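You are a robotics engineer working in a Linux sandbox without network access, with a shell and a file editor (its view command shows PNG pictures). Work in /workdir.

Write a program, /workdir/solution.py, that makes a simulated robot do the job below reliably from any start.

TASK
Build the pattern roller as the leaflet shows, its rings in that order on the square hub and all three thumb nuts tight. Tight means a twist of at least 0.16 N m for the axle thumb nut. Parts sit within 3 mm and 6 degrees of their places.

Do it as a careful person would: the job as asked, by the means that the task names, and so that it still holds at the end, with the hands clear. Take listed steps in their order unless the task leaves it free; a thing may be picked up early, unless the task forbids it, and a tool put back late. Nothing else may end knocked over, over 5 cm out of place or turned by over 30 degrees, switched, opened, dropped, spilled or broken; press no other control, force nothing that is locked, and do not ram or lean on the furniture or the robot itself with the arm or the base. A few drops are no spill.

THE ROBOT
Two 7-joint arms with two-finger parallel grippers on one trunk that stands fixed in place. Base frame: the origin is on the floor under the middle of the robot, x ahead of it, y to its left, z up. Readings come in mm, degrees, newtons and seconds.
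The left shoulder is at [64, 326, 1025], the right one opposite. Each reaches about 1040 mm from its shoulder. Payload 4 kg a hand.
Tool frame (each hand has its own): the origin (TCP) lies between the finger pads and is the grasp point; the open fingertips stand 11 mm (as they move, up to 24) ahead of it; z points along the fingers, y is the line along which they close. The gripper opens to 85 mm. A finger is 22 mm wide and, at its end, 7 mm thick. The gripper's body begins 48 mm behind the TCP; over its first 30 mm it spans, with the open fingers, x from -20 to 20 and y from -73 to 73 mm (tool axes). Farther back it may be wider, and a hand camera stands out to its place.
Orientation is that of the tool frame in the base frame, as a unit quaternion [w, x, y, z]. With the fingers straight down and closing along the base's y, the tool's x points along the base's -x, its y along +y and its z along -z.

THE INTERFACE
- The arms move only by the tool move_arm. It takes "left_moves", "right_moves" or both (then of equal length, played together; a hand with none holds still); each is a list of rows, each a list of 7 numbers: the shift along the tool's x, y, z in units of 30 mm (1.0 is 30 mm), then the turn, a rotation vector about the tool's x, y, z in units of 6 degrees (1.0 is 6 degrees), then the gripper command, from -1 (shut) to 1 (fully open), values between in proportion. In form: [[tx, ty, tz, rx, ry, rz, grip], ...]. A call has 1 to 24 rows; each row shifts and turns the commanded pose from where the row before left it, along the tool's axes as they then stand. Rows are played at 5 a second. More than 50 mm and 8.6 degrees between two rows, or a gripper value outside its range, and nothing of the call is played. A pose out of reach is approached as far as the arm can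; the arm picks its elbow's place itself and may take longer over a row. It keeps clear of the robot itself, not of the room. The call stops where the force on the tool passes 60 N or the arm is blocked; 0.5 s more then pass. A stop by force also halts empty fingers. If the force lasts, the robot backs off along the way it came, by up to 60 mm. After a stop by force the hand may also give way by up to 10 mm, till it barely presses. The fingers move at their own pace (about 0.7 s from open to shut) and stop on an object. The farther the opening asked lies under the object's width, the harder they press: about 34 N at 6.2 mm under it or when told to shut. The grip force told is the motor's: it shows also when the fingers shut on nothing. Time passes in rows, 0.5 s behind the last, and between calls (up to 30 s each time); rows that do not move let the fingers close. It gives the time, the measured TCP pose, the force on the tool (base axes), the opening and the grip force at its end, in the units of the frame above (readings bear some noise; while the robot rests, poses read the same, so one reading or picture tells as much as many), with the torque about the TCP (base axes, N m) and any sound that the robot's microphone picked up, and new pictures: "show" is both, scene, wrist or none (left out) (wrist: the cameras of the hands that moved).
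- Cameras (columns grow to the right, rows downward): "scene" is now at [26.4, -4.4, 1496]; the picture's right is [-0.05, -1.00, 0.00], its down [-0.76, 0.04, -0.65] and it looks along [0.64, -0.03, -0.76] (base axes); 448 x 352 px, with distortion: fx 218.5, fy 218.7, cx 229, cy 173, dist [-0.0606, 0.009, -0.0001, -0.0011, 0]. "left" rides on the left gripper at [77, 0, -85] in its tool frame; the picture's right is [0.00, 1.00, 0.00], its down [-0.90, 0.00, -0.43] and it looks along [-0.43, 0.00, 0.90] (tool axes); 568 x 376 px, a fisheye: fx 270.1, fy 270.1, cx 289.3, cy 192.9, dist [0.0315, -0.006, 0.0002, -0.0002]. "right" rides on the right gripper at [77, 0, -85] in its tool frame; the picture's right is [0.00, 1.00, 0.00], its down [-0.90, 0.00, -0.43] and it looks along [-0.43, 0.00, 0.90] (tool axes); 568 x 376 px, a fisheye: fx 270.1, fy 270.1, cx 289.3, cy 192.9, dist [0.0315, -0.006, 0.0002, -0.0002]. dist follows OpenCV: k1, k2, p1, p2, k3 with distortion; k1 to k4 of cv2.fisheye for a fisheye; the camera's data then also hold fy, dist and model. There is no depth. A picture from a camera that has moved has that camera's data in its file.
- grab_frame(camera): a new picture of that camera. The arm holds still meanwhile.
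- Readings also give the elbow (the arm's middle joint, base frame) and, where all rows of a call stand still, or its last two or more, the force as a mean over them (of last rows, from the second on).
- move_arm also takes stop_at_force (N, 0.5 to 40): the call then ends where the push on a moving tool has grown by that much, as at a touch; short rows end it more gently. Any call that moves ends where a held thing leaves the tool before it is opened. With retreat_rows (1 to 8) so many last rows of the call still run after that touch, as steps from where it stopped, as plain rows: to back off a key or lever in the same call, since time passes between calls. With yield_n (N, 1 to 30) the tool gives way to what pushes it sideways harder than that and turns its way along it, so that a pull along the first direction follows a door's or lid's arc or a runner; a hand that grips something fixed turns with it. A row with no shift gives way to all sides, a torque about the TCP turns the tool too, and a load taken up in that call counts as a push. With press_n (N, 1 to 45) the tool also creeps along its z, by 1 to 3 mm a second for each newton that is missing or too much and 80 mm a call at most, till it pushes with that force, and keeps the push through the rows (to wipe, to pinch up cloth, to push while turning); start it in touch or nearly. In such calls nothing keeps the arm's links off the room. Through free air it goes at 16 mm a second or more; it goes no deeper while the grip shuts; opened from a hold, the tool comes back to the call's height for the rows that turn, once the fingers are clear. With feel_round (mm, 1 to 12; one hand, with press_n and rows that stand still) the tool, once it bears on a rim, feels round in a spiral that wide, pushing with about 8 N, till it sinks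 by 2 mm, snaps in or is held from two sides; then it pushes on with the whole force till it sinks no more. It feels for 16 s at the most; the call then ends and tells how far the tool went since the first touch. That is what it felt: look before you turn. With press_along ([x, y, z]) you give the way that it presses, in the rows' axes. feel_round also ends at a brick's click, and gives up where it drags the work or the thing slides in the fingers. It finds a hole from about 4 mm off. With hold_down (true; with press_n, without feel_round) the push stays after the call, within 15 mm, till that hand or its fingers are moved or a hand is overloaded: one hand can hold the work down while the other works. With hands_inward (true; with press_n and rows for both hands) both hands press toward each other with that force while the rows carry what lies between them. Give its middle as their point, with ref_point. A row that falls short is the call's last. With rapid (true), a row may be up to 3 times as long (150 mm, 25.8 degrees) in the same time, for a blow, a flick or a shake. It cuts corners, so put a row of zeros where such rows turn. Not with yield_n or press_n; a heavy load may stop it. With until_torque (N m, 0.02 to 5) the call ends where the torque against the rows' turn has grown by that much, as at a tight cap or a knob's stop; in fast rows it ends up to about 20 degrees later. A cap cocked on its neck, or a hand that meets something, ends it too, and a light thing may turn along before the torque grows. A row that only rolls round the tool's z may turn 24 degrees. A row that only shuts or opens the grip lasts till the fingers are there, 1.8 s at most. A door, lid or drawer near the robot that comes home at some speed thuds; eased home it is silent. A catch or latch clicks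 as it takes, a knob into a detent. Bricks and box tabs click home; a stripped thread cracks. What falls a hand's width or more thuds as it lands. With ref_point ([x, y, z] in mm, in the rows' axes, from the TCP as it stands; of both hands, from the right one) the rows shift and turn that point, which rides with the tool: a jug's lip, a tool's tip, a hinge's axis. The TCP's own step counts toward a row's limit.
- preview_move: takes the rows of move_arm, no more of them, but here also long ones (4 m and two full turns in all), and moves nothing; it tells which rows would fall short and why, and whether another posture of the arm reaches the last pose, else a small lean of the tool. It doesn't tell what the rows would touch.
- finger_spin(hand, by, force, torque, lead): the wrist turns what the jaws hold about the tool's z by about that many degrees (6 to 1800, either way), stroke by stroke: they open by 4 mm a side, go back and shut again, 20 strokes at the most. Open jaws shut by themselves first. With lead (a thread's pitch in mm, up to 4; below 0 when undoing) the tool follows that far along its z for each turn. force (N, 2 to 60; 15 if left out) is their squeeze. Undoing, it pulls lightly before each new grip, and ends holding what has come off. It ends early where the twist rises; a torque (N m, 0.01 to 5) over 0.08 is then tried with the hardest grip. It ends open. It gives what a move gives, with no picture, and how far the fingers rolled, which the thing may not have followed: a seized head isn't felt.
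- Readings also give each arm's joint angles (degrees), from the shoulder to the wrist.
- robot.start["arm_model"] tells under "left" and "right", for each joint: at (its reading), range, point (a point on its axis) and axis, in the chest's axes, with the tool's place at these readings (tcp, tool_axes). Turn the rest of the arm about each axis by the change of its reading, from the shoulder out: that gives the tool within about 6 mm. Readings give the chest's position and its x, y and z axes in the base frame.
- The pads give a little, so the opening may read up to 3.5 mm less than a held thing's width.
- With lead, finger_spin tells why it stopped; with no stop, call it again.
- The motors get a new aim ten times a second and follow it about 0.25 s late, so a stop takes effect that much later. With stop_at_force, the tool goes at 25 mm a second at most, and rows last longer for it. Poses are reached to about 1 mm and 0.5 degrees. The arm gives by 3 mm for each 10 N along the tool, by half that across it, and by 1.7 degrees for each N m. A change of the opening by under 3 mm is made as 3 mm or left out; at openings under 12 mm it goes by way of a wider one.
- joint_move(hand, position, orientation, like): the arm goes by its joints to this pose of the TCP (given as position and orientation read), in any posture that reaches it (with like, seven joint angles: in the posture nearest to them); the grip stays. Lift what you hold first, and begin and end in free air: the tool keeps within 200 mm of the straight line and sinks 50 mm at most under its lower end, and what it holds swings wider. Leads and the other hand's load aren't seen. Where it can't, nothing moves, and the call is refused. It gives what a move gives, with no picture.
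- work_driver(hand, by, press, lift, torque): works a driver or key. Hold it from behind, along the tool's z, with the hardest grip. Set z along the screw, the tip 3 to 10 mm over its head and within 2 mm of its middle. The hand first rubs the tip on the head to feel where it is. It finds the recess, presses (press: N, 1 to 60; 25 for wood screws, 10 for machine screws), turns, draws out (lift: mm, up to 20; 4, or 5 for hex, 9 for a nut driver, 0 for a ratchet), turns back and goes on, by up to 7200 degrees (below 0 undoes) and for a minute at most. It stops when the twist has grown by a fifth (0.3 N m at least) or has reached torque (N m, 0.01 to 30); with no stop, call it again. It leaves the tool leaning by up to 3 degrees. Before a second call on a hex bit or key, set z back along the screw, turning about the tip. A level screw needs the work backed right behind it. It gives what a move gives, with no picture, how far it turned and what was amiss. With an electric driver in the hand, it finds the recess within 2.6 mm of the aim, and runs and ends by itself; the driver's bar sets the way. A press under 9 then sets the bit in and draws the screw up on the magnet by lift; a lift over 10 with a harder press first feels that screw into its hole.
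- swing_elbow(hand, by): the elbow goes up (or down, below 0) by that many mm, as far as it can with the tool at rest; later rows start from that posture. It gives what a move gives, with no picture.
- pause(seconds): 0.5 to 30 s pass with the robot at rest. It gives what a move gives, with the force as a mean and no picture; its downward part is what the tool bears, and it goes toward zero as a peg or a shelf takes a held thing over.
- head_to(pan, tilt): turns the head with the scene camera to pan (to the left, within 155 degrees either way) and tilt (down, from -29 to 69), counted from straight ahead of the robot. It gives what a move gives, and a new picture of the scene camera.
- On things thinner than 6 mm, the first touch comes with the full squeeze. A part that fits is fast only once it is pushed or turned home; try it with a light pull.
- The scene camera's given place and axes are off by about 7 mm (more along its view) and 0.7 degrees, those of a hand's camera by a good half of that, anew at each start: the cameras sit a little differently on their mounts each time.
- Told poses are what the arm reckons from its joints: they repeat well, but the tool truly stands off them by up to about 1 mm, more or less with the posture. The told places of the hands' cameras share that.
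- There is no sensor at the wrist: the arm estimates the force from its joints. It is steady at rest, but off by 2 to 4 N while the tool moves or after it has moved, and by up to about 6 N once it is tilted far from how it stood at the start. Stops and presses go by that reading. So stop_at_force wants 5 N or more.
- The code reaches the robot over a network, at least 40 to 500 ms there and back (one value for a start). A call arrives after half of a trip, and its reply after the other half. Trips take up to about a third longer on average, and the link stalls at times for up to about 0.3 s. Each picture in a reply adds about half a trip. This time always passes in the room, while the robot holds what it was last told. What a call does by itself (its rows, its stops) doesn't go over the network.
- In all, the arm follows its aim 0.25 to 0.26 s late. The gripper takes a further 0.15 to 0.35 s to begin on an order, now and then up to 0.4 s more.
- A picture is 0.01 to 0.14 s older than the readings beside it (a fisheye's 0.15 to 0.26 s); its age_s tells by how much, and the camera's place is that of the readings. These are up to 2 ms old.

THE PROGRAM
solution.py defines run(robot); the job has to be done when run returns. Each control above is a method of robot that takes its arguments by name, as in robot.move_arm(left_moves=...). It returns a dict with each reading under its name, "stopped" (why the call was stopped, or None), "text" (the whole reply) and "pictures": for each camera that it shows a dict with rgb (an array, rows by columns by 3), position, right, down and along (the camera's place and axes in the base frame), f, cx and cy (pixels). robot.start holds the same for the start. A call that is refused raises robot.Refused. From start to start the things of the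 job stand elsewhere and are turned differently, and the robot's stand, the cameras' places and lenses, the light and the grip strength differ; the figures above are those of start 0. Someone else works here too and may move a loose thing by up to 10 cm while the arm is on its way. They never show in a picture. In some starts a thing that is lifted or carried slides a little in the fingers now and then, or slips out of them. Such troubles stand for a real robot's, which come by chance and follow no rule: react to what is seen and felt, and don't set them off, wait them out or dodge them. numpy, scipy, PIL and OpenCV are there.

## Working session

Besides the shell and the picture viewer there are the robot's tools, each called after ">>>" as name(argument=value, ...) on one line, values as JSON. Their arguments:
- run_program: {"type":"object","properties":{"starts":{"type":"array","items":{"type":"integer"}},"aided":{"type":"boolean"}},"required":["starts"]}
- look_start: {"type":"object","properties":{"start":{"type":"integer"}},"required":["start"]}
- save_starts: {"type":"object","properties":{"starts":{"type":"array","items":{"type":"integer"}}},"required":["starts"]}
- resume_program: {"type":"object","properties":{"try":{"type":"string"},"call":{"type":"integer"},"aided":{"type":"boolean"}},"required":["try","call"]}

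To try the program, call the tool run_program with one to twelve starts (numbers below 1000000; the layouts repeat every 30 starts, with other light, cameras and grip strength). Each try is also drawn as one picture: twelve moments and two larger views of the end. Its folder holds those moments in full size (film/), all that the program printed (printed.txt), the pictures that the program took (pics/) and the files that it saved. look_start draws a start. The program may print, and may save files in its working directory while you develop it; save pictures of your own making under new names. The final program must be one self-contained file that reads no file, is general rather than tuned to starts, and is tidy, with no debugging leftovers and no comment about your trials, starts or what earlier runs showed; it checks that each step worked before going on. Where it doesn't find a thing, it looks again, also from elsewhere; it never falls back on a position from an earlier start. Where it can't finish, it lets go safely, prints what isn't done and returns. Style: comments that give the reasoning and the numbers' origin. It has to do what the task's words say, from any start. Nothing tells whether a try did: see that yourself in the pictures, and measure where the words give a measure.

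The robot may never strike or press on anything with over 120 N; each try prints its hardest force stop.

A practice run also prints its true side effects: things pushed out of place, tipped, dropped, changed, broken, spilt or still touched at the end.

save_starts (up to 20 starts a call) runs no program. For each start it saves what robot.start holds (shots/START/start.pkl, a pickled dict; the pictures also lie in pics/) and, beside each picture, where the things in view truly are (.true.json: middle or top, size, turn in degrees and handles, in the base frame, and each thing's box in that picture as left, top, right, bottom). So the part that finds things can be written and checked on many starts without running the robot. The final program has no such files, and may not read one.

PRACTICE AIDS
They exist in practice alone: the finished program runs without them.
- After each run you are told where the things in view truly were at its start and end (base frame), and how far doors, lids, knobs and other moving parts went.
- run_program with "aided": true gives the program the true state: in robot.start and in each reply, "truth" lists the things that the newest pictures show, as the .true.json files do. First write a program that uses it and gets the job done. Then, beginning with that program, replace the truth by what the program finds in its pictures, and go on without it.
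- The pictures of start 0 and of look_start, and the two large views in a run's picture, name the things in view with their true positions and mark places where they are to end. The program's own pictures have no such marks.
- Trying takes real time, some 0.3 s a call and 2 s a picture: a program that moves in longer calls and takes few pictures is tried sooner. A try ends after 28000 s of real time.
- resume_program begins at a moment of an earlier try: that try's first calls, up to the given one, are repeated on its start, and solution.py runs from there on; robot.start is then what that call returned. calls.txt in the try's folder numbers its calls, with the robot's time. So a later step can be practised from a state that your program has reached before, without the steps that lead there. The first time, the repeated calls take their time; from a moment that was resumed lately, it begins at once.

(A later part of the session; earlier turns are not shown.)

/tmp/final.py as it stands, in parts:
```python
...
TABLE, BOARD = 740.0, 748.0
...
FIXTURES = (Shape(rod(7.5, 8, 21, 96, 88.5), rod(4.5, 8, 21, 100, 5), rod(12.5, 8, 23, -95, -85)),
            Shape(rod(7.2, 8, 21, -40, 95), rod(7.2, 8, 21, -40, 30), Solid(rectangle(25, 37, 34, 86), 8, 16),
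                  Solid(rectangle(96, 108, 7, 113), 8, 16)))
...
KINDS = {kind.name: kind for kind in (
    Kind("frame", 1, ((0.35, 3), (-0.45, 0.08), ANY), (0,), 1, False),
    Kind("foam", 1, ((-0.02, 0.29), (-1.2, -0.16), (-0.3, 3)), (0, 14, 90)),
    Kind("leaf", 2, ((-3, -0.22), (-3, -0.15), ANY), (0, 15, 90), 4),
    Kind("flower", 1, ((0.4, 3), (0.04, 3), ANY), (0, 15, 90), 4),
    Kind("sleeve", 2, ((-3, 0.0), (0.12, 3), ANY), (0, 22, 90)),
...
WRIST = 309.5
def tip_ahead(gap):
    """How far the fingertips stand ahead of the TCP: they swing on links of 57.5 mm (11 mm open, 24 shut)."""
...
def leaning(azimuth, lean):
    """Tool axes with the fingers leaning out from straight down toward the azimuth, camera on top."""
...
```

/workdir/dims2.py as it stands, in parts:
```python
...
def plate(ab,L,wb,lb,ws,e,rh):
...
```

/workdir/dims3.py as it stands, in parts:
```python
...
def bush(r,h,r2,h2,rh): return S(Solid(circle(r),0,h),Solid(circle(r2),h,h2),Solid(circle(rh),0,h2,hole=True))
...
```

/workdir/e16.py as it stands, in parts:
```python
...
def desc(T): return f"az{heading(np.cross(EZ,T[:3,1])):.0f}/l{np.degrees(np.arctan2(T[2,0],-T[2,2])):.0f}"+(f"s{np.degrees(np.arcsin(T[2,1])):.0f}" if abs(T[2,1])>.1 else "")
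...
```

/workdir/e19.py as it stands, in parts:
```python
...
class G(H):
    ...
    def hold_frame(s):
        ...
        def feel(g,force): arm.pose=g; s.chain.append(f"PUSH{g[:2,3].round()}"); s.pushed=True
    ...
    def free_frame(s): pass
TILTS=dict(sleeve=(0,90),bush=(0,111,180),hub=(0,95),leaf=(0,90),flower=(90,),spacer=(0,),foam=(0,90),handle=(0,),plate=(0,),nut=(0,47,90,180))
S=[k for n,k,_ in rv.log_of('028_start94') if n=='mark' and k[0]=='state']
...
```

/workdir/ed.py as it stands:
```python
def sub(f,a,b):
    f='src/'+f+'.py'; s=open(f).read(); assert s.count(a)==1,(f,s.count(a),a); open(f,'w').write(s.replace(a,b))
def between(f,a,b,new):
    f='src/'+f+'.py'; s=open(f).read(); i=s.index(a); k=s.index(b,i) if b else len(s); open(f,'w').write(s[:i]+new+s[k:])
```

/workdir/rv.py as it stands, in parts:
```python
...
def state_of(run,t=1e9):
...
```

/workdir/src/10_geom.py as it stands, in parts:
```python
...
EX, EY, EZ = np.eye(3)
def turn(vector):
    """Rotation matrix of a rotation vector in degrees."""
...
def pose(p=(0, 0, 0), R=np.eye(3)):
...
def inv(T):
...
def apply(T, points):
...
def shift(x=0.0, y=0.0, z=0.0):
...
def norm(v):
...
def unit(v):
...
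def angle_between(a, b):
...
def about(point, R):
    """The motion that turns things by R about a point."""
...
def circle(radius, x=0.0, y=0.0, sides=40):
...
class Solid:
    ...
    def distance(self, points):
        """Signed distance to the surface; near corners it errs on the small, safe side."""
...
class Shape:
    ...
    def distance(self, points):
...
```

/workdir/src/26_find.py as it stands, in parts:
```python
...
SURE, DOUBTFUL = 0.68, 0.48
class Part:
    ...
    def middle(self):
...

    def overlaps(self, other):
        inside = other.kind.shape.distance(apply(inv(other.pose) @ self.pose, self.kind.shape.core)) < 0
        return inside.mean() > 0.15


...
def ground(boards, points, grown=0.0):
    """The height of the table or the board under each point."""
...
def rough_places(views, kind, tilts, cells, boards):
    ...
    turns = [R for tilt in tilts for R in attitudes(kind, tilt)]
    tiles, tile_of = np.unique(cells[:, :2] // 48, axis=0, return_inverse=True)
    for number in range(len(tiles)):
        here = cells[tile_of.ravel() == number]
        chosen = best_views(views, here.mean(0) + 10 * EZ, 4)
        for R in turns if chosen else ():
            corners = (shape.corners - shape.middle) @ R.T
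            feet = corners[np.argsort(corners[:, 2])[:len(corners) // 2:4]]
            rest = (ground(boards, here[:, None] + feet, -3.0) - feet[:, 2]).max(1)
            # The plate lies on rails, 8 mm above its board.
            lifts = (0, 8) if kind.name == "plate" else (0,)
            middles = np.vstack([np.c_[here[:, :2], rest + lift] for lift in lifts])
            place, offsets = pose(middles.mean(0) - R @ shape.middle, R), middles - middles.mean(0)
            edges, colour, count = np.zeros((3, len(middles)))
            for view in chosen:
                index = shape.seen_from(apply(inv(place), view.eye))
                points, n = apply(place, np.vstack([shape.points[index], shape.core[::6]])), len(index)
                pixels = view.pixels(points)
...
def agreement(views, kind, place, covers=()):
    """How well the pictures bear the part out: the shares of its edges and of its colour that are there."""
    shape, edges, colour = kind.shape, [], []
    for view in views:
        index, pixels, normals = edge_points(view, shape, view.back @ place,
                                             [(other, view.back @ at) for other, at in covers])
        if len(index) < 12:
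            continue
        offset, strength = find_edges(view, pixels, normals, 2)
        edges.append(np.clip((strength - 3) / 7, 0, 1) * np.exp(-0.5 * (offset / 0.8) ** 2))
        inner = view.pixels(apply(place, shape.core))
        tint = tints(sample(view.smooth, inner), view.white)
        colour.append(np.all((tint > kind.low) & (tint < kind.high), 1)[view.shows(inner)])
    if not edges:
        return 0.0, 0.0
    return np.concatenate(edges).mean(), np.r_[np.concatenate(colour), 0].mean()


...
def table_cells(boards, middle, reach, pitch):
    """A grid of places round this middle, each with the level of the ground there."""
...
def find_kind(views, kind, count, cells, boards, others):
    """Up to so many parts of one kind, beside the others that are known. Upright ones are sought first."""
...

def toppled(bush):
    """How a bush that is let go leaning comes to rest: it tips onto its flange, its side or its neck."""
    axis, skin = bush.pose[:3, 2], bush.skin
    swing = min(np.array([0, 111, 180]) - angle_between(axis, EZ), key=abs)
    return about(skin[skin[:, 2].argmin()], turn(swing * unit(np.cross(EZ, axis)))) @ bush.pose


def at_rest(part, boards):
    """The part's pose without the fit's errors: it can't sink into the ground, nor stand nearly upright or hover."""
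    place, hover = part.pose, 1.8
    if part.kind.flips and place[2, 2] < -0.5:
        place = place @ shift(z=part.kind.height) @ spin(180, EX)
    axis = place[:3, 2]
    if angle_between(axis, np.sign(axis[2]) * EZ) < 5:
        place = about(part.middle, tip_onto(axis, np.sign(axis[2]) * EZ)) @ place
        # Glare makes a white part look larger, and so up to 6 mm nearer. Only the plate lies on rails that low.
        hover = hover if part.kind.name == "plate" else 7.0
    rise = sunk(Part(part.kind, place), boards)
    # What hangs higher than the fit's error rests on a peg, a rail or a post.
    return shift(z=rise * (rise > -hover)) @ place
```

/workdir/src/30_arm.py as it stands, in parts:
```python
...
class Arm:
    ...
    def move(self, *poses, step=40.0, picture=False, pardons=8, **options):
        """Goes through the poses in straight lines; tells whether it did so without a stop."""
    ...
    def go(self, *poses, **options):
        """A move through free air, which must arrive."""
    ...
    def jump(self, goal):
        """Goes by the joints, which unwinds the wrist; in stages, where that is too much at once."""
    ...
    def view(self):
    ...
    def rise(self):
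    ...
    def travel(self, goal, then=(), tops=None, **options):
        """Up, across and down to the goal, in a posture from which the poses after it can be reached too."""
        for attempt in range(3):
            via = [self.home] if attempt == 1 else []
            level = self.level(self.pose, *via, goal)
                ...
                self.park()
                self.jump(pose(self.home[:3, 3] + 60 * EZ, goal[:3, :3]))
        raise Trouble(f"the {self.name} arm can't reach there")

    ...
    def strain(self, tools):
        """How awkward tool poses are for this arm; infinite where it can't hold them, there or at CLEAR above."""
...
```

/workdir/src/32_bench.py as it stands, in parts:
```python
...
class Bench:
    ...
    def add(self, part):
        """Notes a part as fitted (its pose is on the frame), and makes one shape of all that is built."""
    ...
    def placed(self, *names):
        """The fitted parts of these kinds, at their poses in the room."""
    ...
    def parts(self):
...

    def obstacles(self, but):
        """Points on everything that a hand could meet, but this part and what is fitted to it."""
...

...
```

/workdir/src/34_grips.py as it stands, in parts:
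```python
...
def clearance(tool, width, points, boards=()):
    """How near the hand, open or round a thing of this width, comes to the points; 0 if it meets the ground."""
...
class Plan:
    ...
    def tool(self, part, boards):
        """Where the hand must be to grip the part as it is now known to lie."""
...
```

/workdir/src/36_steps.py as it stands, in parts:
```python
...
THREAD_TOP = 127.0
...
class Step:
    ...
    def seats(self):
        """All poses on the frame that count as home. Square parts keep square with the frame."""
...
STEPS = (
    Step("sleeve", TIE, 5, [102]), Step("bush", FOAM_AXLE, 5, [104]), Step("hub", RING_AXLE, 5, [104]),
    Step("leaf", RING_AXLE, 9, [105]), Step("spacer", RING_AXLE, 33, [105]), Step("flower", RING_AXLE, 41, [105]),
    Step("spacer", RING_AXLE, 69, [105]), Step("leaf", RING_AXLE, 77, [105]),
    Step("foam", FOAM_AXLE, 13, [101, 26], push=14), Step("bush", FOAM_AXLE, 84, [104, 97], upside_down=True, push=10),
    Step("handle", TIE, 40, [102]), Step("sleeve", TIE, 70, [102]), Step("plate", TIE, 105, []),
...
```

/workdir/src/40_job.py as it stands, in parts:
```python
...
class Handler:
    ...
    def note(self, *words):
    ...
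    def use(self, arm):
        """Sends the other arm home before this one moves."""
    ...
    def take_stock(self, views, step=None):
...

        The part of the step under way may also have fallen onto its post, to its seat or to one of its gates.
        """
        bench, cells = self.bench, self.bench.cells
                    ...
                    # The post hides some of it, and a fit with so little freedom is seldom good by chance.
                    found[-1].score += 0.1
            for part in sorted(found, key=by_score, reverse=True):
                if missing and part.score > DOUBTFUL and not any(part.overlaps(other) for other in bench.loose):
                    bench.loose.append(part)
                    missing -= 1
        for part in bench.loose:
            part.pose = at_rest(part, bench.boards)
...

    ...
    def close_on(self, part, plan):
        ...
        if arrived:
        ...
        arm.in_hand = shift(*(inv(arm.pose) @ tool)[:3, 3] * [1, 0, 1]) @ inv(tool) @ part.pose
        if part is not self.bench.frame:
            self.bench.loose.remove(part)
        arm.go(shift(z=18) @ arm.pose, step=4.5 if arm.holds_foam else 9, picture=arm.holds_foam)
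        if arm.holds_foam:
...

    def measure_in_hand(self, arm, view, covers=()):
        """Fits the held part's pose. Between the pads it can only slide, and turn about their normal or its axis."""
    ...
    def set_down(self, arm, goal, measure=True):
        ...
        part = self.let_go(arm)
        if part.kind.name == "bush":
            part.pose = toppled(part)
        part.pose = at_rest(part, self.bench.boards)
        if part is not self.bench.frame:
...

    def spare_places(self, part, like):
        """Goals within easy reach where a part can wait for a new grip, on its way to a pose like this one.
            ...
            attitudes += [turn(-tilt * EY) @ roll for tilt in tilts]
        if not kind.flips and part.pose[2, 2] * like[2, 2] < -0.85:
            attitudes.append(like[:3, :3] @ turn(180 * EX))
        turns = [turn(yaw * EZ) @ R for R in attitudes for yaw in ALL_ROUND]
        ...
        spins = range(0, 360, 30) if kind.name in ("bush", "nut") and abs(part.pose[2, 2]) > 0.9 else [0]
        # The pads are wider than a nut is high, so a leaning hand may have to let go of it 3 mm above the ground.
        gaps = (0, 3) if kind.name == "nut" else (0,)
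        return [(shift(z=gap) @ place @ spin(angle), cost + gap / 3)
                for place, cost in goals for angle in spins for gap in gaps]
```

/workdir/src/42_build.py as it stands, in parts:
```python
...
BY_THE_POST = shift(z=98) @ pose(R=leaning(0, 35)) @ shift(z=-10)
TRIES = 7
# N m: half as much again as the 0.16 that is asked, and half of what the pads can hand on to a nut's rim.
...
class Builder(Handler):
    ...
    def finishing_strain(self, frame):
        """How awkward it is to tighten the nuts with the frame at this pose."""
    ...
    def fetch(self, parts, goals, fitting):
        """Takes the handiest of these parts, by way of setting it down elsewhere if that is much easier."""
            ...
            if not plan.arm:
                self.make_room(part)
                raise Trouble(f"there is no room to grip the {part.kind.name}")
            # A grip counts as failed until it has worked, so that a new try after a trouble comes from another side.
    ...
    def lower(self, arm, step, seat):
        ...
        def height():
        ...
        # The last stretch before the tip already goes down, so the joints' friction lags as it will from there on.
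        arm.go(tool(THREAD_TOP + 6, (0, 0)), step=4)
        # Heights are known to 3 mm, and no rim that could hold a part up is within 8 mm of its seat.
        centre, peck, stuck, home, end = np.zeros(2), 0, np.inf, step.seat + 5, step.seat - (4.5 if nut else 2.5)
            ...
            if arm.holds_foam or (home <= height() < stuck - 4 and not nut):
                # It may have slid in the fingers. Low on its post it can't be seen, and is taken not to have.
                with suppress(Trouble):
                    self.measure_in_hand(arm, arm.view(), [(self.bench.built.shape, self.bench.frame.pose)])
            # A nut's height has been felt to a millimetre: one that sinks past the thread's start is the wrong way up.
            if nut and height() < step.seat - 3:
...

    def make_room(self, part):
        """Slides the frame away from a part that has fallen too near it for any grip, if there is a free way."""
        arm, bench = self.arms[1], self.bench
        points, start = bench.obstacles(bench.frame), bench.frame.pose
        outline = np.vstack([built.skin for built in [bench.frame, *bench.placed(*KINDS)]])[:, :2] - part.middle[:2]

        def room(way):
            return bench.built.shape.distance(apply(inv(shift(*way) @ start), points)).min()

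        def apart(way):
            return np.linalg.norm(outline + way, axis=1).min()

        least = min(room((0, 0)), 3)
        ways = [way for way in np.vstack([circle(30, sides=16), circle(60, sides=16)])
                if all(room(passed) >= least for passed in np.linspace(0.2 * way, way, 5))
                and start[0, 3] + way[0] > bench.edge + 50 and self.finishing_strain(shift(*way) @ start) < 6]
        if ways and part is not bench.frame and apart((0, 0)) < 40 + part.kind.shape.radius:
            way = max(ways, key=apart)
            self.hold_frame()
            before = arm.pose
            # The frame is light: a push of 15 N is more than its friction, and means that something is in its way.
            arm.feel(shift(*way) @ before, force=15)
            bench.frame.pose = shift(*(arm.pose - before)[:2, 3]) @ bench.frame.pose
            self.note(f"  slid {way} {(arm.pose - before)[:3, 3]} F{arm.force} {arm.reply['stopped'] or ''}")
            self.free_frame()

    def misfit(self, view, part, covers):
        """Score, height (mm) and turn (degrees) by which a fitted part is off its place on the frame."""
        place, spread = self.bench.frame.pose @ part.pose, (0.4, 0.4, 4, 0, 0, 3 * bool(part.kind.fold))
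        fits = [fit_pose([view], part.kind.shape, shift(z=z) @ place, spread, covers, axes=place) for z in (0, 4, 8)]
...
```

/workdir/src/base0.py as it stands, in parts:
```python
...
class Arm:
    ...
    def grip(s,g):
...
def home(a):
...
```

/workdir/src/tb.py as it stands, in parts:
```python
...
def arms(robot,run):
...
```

View /workdir/v/s.png

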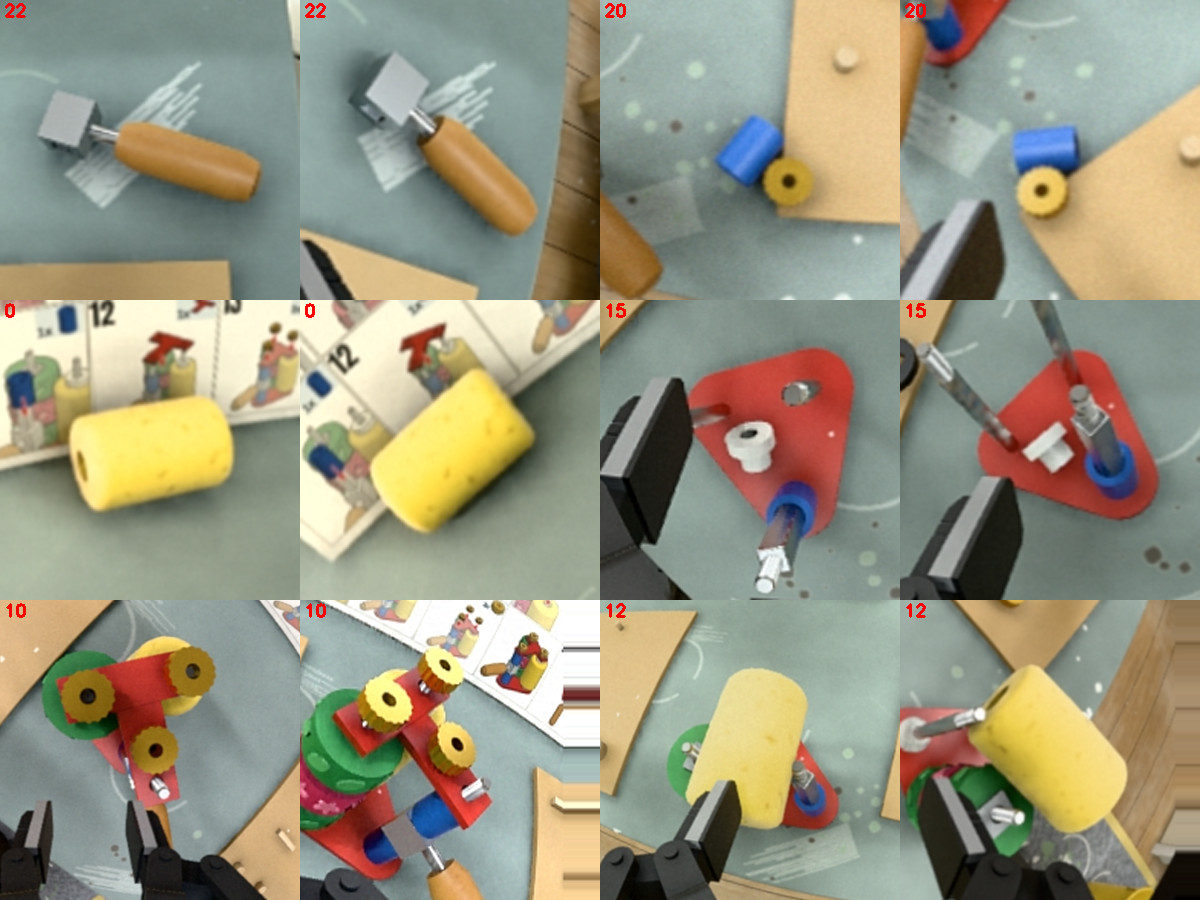

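```bash
cd /workdir && sed -n '/DROP/,$p' runs/030_start15/notes.txt | grep -v "^Looking" | cut -c1-130 | head -42; awk '/DROP/{n++} n>=3' runs/030_start10/notes.txt | grep -v "^Looking" | cut -c1-130 | head -44
```

```text
DROP at [633.6  -3.2 954. ] 22 25
184 TROUBLE dropped on purpose
235 stock 0.76 foa77 lea89 lea87 flo78 pla81 nut86 nut84 nut84 spa83 spa82 bus80 hub84 sle68 han66 bus56
235  plan bush left cost 0.9 at [557. 483. 760.] tilt 99 pick az-2/l-27 put az-45/l42
275   look bush s0.36 moved 1.8 22.4
275 TROUBLE the bush is no longer where it was
326 stock 0.80 foa77 lea89 lea75 flo80 pla74 nut88 nut84 nut72 spa80 spa82 bus76 hub83 sle75 han62 bus52
326  plan bush left cost 3.7 at [557. 483. 754.] tilt 94 pick az-1/l-22 put az30/l42
358   look bush s0.14 moved 4.7 0.0
358 TROUBLE the bush is no longer where it was
408 stock 0.76 foa74 lea81 lea85 flo73 pla76 nut80 nut79 nut79 spa69 spa79 bus78 hub79 han71 sle67 bus51
408  plan bush left cost 5.4 at [558. 472. 757.] tilt 98 pick az5/l22 put az-0/l-10
433   look bush s0.53 moved 2.2 11.9
433  plan bush left cost 0.9 at [556. 471. 757.] tilt 88 pick az-0/l-23s-15 put az13/l35s-7
440   look bush s0.10 moved 0.1 0.0
440 TROUBLE the bush is no longer where it was
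490 stock 0.76 foa75 lea87 lea89 flo79 pla86 nut87 nut84 nut82 spa86 spa80 bus79 hub80 han69 sle67 bus53
490  plan bush left cost 4.0 at [558. 466. 760.] tilt 101 pick az6/l-29 put az30/l42
521   look bush s0.12 moved 0.6 0.0
521 TROUBLE the bush is no longer where it was
571 stock 0.80 foa74 lea89 lea90 flo84 pla87 nut86 nut85 nut86 spa83 spa85 bus78 hub79 han73 sle76 bus50
571  plan bush left cost 5.3 at [557. 483. 754.] tilt 92 pick az-2/l-2 put az-15/l60
597   look bush s0.53 moved 8.8 3.8
597  plan bush left cost 5.5 at [558. 477. 760.] tilt 95 pick az-0/l25 put az-0/l-10
602   look bush s0.33 moved 0.1 0.0
602 TROUBLE the bush is no longer where it was
652 stock 0.76 foa75 lea83 lea83 flo78 pla83 nut85 nut85 nut84 spa78 spa77 bus77 hub78 han70 sle69
652  plan bush left cost 4.5 at [568. 130. 759.] tilt 180 pick az33/l12 put az30/l62
680   look bush s0.82 moved 1.2 0.0
682   look bush s0.82 moved 3.1 0.0
686   grip True gap 27.7 43.4N F[ 0.3  0.6 -0.2] 
691   hand s0.88 [ 0.  -0.5 -2.1] [ 0.1  0.8 -0. ]
693   down [-0.  -0.  -1.2] F[2.5 1.8 1.4] 
696  plan bush left cost 1.3 at [546. 208. 760.] tilt 111 pick az30/l-39 put az-15/l42
706   look bush s0.91 moved 6.0 20.4
706  plan bush left cost 4.2 at [541. 208. 762.] tilt 91 pick az24/l-46 put az-107/l45
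refused 1 [-19.8  13.8 -23.6 116.4  17.7  22.  -16.7]
refused 0.5 [-19.8  13.8 -23.6 116.4  17.7  22.  -16.7]
refused 1 [-19.8  13.8 -23.6 116.4  17.7  22.  -16.7]
refused 0.25 [-19.8  13.8 -23.6 116.4  17.7  22.  -16.7]
refused 0.5 [-19.8  13.8 -23.6 116.4  17.7  22.  -16.7]
refused 1 [-19.8  13.8 -23.6 116.4  17.7  22.  -16.7]
DROP at [651.8  39.  947.3] 13 16
1224 TROUBLE dropped on purpose
1273 stock 0.52 nut77 nut56
1273  plan nut right cost 0.5 at [ 510. -371.  747.] tilt 0 pick az-5/l12 put az43/l12
1298   look nut s0.95 moved 1.5 0.0
1300   look nut s0.87 moved 0.1 0.0
1305   grip True gap 27.4 31.2N F[-2.1  1.4  0.7] 
1313   hand s0.71 [0.7 1.  1.2] [ 0.1  1.2 -0. ]
1313   frame s0.69 n1 [-0.9 -0.3 -0.6] 57.8
1316   probe h129.9 F[-2.2  2.   2.3]
1322   lower h118.8/118.5 off[0. 0.] F[-2.1  2.6  1.1] stopped in row 1
1326   frame s0.74 n1 [0.  1.4 0.2] 57.5
1326   confirm 0.86 0.99 dz 2.4 yaw 0.0
1326 STEP fit the nut on the tie post at 118.5 mm 
1326  plan nut left cost 6.5 at [569. 181. 755.] tilt 180 pick az31/l55 put az-105/l-35
1349   look nut s0.66 moved 1.9 0.0
1353   look nut s0.46 moved 0.2 0.0
1358   grip True gap 24.1 32.1N F[2.7 2.7 0. ] 
1363 TROUBLE the left arm was stopped: stopped in row 10 (left hand): the held thing left the tool; the commanded pose is now the 
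1411 stock 0.53 nut54
1411  plan nut left cost 5.7 at [558. 206. 755.] tilt 180 pick az-60/l55 put az-105/l-35
1447   look nut s0.61 moved 1.9 0.0
1450   look nut s0.48 moved 0.1 0.0
1455   grip True gap 24.5 32.0N F[2.7 1.4 0.6] 
1460 TROUBLE the left arm was stopped: stopped in row 14 (left hand): the held thing left the tool; the commanded pose is now the 
1517 stock 0.57 nut100
1517  plan nut right cost 0.7 at [599. -45. 754.] tilt 77 pick az-32/l62 put az13/l-15
1551   look nut s0.13 moved 2.1 0.0
1551 TROUBLE the nut is no longer where it was
1611 stock 0.56 nut61
1611  plan nut left cost 4.9 at [588. 242. 755.] tilt 180 pick az60/l-45 put az30/l45
1640   look nut s0.72 moved 8.7 146.7
1640  plan nut left cost 0.5 at [585. 237. 759.] tilt 33 pick az48/l-8s8 put az-16/l24
1644   look nut s0.66 moved 7.9 11.1
1644  plan nut left cost 0.7 at [586. 238. 759.] tilt 44 pick az66/l-20 put az-4/l24
1650   look nut s0.59 moved 4.9 8.1
1654   look nut s0.36 moved 3.0 0.0
1654 TROUBLE the nut is no longer where it was
1710 stock 0.53 nut56
1710  plan nut left cost 5.2 at [589. 242. 755.] tilt 180 pick az-60/l55 put az-105/l-35
1738   look nut s0.61 moved 2.0 0.0
1741   look nut s0.45 moved 0.3 0.0
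1746   grip True gap 24.8 31.7N F[1.8 0.6 2.5] 
1752 TROUBLE the left arm was stopped: stopped in row 19 (left hand): the held thing left the tool; the commanded pose is now the 
```

```bash
cd /workdir && cp -r src src_bak6 && cat > /tmp/p.py <<'EOF'
from ed import *
# --- phantoms, ledges
sub('26_find','''    def overlaps(self, other):
        inside = other.kind.shape.distance(apply(inv(other.pose) @ self.pose, self.kind.shape.core)) < 0
        return inside.mean() > 0.15
''','''    def within(self, shape, place):
        return (shape.distance(apply(inv(place) @ self.pose, self.kind.shape.core)) < 0).mean() > 0.15

    def overlaps(self, other):
        return self.within(other.kind.shape, other.pose)
''')
sub('26_find','''            rest = (ground(boards, here[:, None] + feet, -3.0) - feet[:, 2]).max(1)
''','''            rest = (np.maximum(ground(boards, here[:, None] + feet, -3.0), here[:, 2].min()) - feet[:, 2]).max(1)
''')
sub('26_find','''    return np.concatenate(edges).mean(), np.r_[np.concatenate(colour), 0].mean()
''','''    # A short stretch of edge, 50 mm or less, can match by chance.
    edges = np.concatenate(edges)
    return edges.sum() / max(len(edges), 40), np.r_[np.concatenate(colour), 0].mean()
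''')
between('26_find','def toppled(bush):','def at_rest','''def toppled(part):
    """How a part that is let go leaning comes to rest: a bush on its flange, side or neck, the handle on a face."""
    axis, skin, rests = part.pose[:3, 2], part.skin, np.array([0, 111 if part.kind.name == "bush" else 90, 180])
    swing = min(rests - angle_between(axis, EZ), key=abs)
    return about(skin[skin[:, 2].argmin()], turn(swing * unit(np.cross(EZ, axis)))) @ part.pose


''')
sub('32_bench','''    def obstacles(self, but):''','''    def credible(self, part):
        """Whether a find is to be believed: the cup can pass for a nut, and a fold of the white cloth for a bush."""
        if part.kind.name == "bush":
            # The cloth begins some 45 mm beyond the left board.
            return part.score > (SURE if part.middle[1] > self.boards[0][1, 3] + 175 else DOUBTFUL)
        return part.score > DOUBTFUL and not any(map(part.within, FIXTURES, self.boards))

    def obstacles(self, but):''')
sub('40_job','''        The part of the step under way may also have fallen onto its post, to its seat or to one of its gates.
''','''        The part of the step under way may also have fallen onto the frame, or down its post to a gate or its seat.
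''')
sub('40_job','''                    found[-1].score += 0.1
''','''                    found[-1].score += 0.1
                # It may lie on the frame's base, or on top of hub and plate.
                for level in (5, 108) if sum(part.score > SURE for part in found) < missing else ():
                    ledge = table_cells([], frame.middle, (56, 56), 4.0) + level * EZ
                    found += find_kind(views, kind, 1, ledge, bench.boards, bench.parts())
''')
sub('40_job','if missing and part.score > DOUBTFUL and not any(','if missing and bench.credible(part) and not any(')
# --- handle on its side
sub('40_job','''        if part.kind.name == "bush":
            part.pose = toppled(part)
''','''        if part.kind.name in ("bush", "handle"):
            part.pose = toppled(part)
''')
sub('40_job','''        if not kind.flips and part.pose[2, 2] * like[2, 2] < -0.85:
''','''        if kind.name == "handle" and abs(part.pose[2, 2]) < 0.7:
            # Nor can it roll the handle off its side by 90 degrees. Its block tips at 49, so 65 are enough.
            attitudes += [R @ turn(roll * EX) for R in attitudes for roll in (-25, 25)]
        if not kind.flips and part.pose[2, 2] * like[2, 2] < -0.85:
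''')
sub('40_job','''        # The pads are wider than a nut is high, so a leaning hand may have to let go of it 3 mm above the ground.
        gaps = (0, 3) if kind.name == "nut" else (0,)
''','''        # The pads of a leaning hand reach below a nut or the handle, which may have to be let go just above the ground.
        gaps = {"nut": (0, 3), "handle": (0, 3, 6)}.get(kind.name, (0,))
''')
# --- jump
sub('30_arm','''                self.jump(pose(self.home[:3, 3] + 60 * EZ, goal[:3, :3]))
''','''                # A hand that leans back has its wrist far out, so it turns nearer to the shoulder than home is.
                spot = self.home[:3, 3] + 60 * EZ
                excess = max(0.0, norm(spot - WRIST * goal[:3, 2] - self.shoulder) - 660)
                self.jump(pose(spot - excess * EX, goal[:3, :3]))
''')
# --- foam
sub('42_build','''        arm.go(tool(THREAD_TOP + 6, (0, 0)), step=4)
''','''        arm.go(*[tool(THREAD_TOP + z, (0, 0)) for z in (14, 6)[not arm.holds_foam:]], step=4)
''')
sub('42_build','''                # It may have slid in the fingers. Low on its post it can't be seen, and is taken not to have.
                with suppress(Trouble):
                    self.measure_in_hand(arm, arm.view(), [(self.bench.built.shape, self.bench.frame.pose)])
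''','''                # It may have slid in the fingers. Low on its post it can't always be seen, and is taken not to have.
                with suppress(Trouble if height() < 105 else ()):
                    self.measure_in_hand(arm, arm.view(), [(self.bench.built.shape, self.bench.frame.pose)])
''')
sub('42_build','TRIES = 7','TRIES = 9')
EOF
python3 - < /tmp/p.py; python3 e19.py "[10]" 3 >/dev/null; sed -i 's/handle=(0,)/handle=(0,90)/; s/if p.kind.name==.bush.: p.pose=toppled(p)/if p.kind.name in("bush","handle"): p.pose=toppled(p)/' e19.py; python3 e19.py "[10]" 12 v | grep -v " t0 \["
```

```text
handle10 t0 12 / 12 regrips [0, 0, 0, 0, 0, 0, 0, 1, 0, 0, 0, 0]
handle10 t90 11 / 12 regrips [1, 1, 1, 1, 1, 1, 1, 0, 1, 1, 1, 1]
     handle10 t90 [663. 256.] yaw140 d29 l6>0 l1 ok 12s
     handle10 t90 [582. -99.] yaw-17 d24 l7>0 r0 ok 12s
     handle10 t90 [526. -68.] yaw45 d62 r6>0 r0 ok 13s
     handle10 t90 [729.  24.] yaw-174 d11 PUSH[-55.  23.] l7>0 l1 ok 25s
     handle10 t90 [764. -95.] yaw-20 d38 r7>0 r0 ok 11s
     handle10 t90 [701. -78.] yaw142 d50 r8>0 r0 ok 12s
     handle10 t90 [ 694. -112.] yaw33 d40 r6>0 r0 ok 11s
     handle10 t90 [800.  76.] yaw69 d12 PUSH[-55. -23.] FAIL there is no  28s
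     handle10 t90 [665. -75.] yaw-121 d11 r7>0 r0 ok 11s
     handle10 t90 [536.  28.] yaw114 d5 l6>0 l1 ok 11s
     handle10 t90 [715. 253.] yaw-87 d13 l9>0 l2 ok 10s
     handle10 t90 [783. -40.] yaw-49 d28 l8>0 r0 ok 9s
```

```bash
cd /workdir && cat > /tmp/p.py <<'EOF'
from ed import *
between('42_build','    def make_room','    def misfit','''    def make_room(self, part):
        """Slides the frame away from a part that lies too near it for any grip. Else the part is drawn clear."""
        arm, bench = self.arms[1], self.bench
        points, start = bench.obstacles(bench.frame), bench.frame.pose
        outline = np.vstack([built.skin for built in [bench.frame, *bench.placed(*KINDS)]])[:, :2] - part.middle[:2]

        def room(way):
            return bench.built.shape.distance(apply(inv(shift(*way) @ start), points)).min()

        def apart(way):
            return np.linalg.norm(outline + way, axis=1).min()

        # What lies on the frame would only ride along.
        least, now = min(room((0, 0)), 3), apart((0, 0))
        ways = [way for way in np.vstack([circle(30, sides=16), circle(60, sides=16)])
                if 4 < now < 30 + part.kind.shape.radius and apart(way) > now + 15
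                and all(room(passed) >= least for passed in np.linspace(0.2 * way, way, 5))
                and start[0, 3] + way[0] > bench.edge + 50 and self.finishing_strain(shift(*way) @ start) < 6]
        if not ways:
            return self.draw_clear(part)
        self.hold_frame()
        before = arm.pose
        # The frame is light: a push of 15 N is more than its friction, and means that something is in its way.
        arm.feel(shift(*max(ways, key=apart)) @ before, force=15)
        bench.frame.pose = shift(*(arm.pose - before)[:2, 3]) @ bench.frame.pose
        self.note(f"  slid {(arm.pose - before)[:3, 3]} F{arm.force} {arm.reply['stopped'] or ''}")
        self.free_frame()

''')
sub('42_build','''                self.make_room(part)
                raise''','''                if part is not self.bench.frame:
                    self.make_room(part)
                raise''')
sub('40_job','''    def spare_places(self, part, like):''','''    def draw_clear(self, part):
        """Sets the shut fingertips on a part that is hemmed in, and draws or rolls it 30 mm toward free ground."""
        bench, skin, strokes = self.bench, part.skin, []
        points = bench.obstacles(part)
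        top = skin[np.argmin(np.linalg.norm(skin - part.middle - 200 * EZ, axis=1))]
        for way in np.c_[circle(30, sides=12), np.zeros(12)]:
            # A ground that it rests on stays at a distance of 0, so only what stands higher than that counts.
            above = points[points[:, 2] > skin[:, 2].min() + 3]
            rooms = [part.kind.shape.distance(apply(inv(shift(*k * way) @ part.pose), above)).min() for k in (0, 0.5, 1)]
            if min(rooms[1:]) < min(rooms[0], 1) or top[0] + way[0] < bench.edge + 40:
                continue
            for arm, azimuth, lean in product(self.arms, range(0, 360, 30), (0, 20, 40)):
                # A round part rolls half as far as the fingers go, so they start behind its top.
                tool = pose(top - 0.2 * way, leaning(azimuth, lean)) @ shift(z=-tip_ahead(0))
                cost = arm.strain(tool) + lean / 20 + way[0] / 30 - np.minimum(rooms, 25).sum() / 5
                strokes.append((cost, arm, tool, way))
        for cost, arm, tool, way in sorted(strokes, key=lambda stroke: stroke[0]):
            # Pressed from above, a part that lies high on the frame might tip that over.
            if np.isfinite(cost) and top[2] < BOARD + 60 and all(
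                    clearance(shift(*k * way - 3 * EZ) @ tool, 0, points, bench.boards) > 1 for k in (0, 0.5, 1)):
                self.note(f" draw {part.kind.name} {arm.name} {desc(tool)} {way} cost {cost:.1f}")
                self.use(arm)
                arm.opening = 0.0
                arm.travel(shift(z=20) @ tool, then=(tool, shift(*way) @ tool))
                # A hard part stops the hand at 6 N; the foam gives by 6 mm with 2 N.
                arm.feel(*[shift(z=z) @ tool for z in np.arange(9, -7, -1.5)], force=6)
                self.note(f"  press {(arm.pose - tool)[2, 3]:.1f} F{arm.force} {(arm.reply['stopped'] or '')[:16]}")
                arm.move(shift(*way) @ arm.pose, step=5, stop_at_force=15)
                self.note(f"  drawn {(arm.pose - tool)[:3, 3]} F{arm.force} {(arm.reply['stopped'] or '')[:16]}")
                return arm.rise()

    def spare_places(self, part, like):''')
EOF
python3 - < /tmp/p.py; cat > e20.py <<'EOF'
import sys; sys.argv=sys.argv[:1]
from e19 import *
import builtins
def case(run,t,n,items,drop=()):
    S=state_of(run,t); j=G(); b=j.bench; b.boards=S['boards']; b.leaflet=S['leaflet']; b.frame=Part(KINDS['frame'],S['frame'])
    b.fitted=[Part(KINDS[m],p) for m,p in S['fitted']]
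    if b.fitted: b.add(b.fitted.pop())
    b.loose=[Part(KINDS[m],p) for m,p in S['loose']]; k=STEPS[n].kind; new=[]
    b.loose=[p for p in b.loose if p.kind is not k]
    for xyz,R in items:
        p=Part(k,pose(np.array(xyz,float)-R@k.shape.middle,R)); p.pose=at_rest(p,b.boards); new.append(p)
    b.loose+=new; j.chain=[]; t0=time.time()
    for a in j.arms:
        a.pose=np.eye(4); a.force=0; a.reply={'stopped':None}; a.travel=a.feel=a.rise=a.move=lambda *p,**k:None
    j.use=lambda a:None; j.note=lambda *w: j.chain.append(w[0]) if 'draw ' in w[0] else None
    try: j.fetch(new,[(b.frame.pose@s,0.) for s in STEPS[n].seats()],True); r='ok'
    except Trouble as t: r=str(t)
    print(run,j.chain,r,round(time.time()-t0))
import lib; lib.desc=desc
L=lambda yaw,tilt: turn(yaw*EZ)@turn(tilt*EX)
case('030_start22',1300,10,[((867,-389,755),L(-109,90))])
case('030_start22',1300,10,[((867,-389,755),L(71,90))])
case('030_start0',900,8,[((873,79,767),L(5,90))])
case('030_start0',900,8,[((858,79,767),L(5,90))])
case('030_start20',1300,11,[((573,-110,752),L(62,90))])
case('030_start15',300,1,[((591,-31,756),L(98,115))])
EOF
python3 e20.py
```

```text
030_start22 ['r6>0', 'r0'] ok 11
030_start22 ['r7>0', 'r0'] ok 10
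030_start0 [' draw foam left az-30/l40 [-30.   0.   0.] cost -0.3'] there is no room to grip the foam 5
030_start0 ['l3>0', 'l2'] ok 8
030_start20 ['PUSH[-42.  42.]'] there is no room to grip the sleeve 3
030_start15 [' draw bush right az0/l40 [-30.   0.   0.] cost -7.7'] there is no room to grip the bush 3
```

```bash
cd /workdir && ls && wc -l src/*
```

```text
a.txt
b.txt
ba.py
ba2.py
ba3.py
brd.py
cal.py
chk.py
cols.py
cup.py
d.py
dev.py
dims.py
dims2.py
dims3.py
drift.py
e1.py
e10.py
e11.py
e12.py
e13.py
e14.py
e15.py
e16.py
e17.py
e18.py
e19.py
e2.py
e20.py
e21.py
e22.py
e3.py
e4.py
e5.py
e6.py
e7.py
e8.py
e9.py
ed.py
fin.py
fnd.py
h2.py
handv.py
hard.py
leaf.py
lib.py
masks.py
mk.sh
mont.py
mos.py
mp.py
nd.py
nutm.py
nz.py
o1.txt
o2.txt
pads.py
pics
pl.py
res.py
runs
rv.py
sheet.py
shots
solution.py
src
src_bak1
src_bak2
src_bak3
src_bak4
src_bak5
src_bak6
start0
surv.py
tro.sh
up.py
v
zc.py
zc2.py
zoom.py
    24 src/00_head.py
   213 src/10_geom.py
    86 src/15_parts.py
    34 src/17_hand.py
   189 src/20_cam.py
   113 src/22_calib.py
    52 src/24_boards.py
   247 src/26_find.py
   202 src/30_arm.py
    90 src/32_bench.py
   158 src/34_grips.py
    42 src/36_steps.py
   322 src/40_job.py
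   346 src/42_build.py
    88 src/base0.py
    37 src/dev_tail.py
    14 src/t1.py
     6 src/t10.py
    18 src/t11.py
     4 src/t12.py
    27 src/t13.py
    24 src/t14.py
    39 src/t2.py
    39 src/t3.py
    27 src/t4.py
    60 src/t5.py
    22 src/t6.py
    12 src/t7.py
    13 src/t8.py
     2 src/t9.py
    37 src/tb.py
    26 src/tn.py
    15 src/tr.py
  2628 total
```

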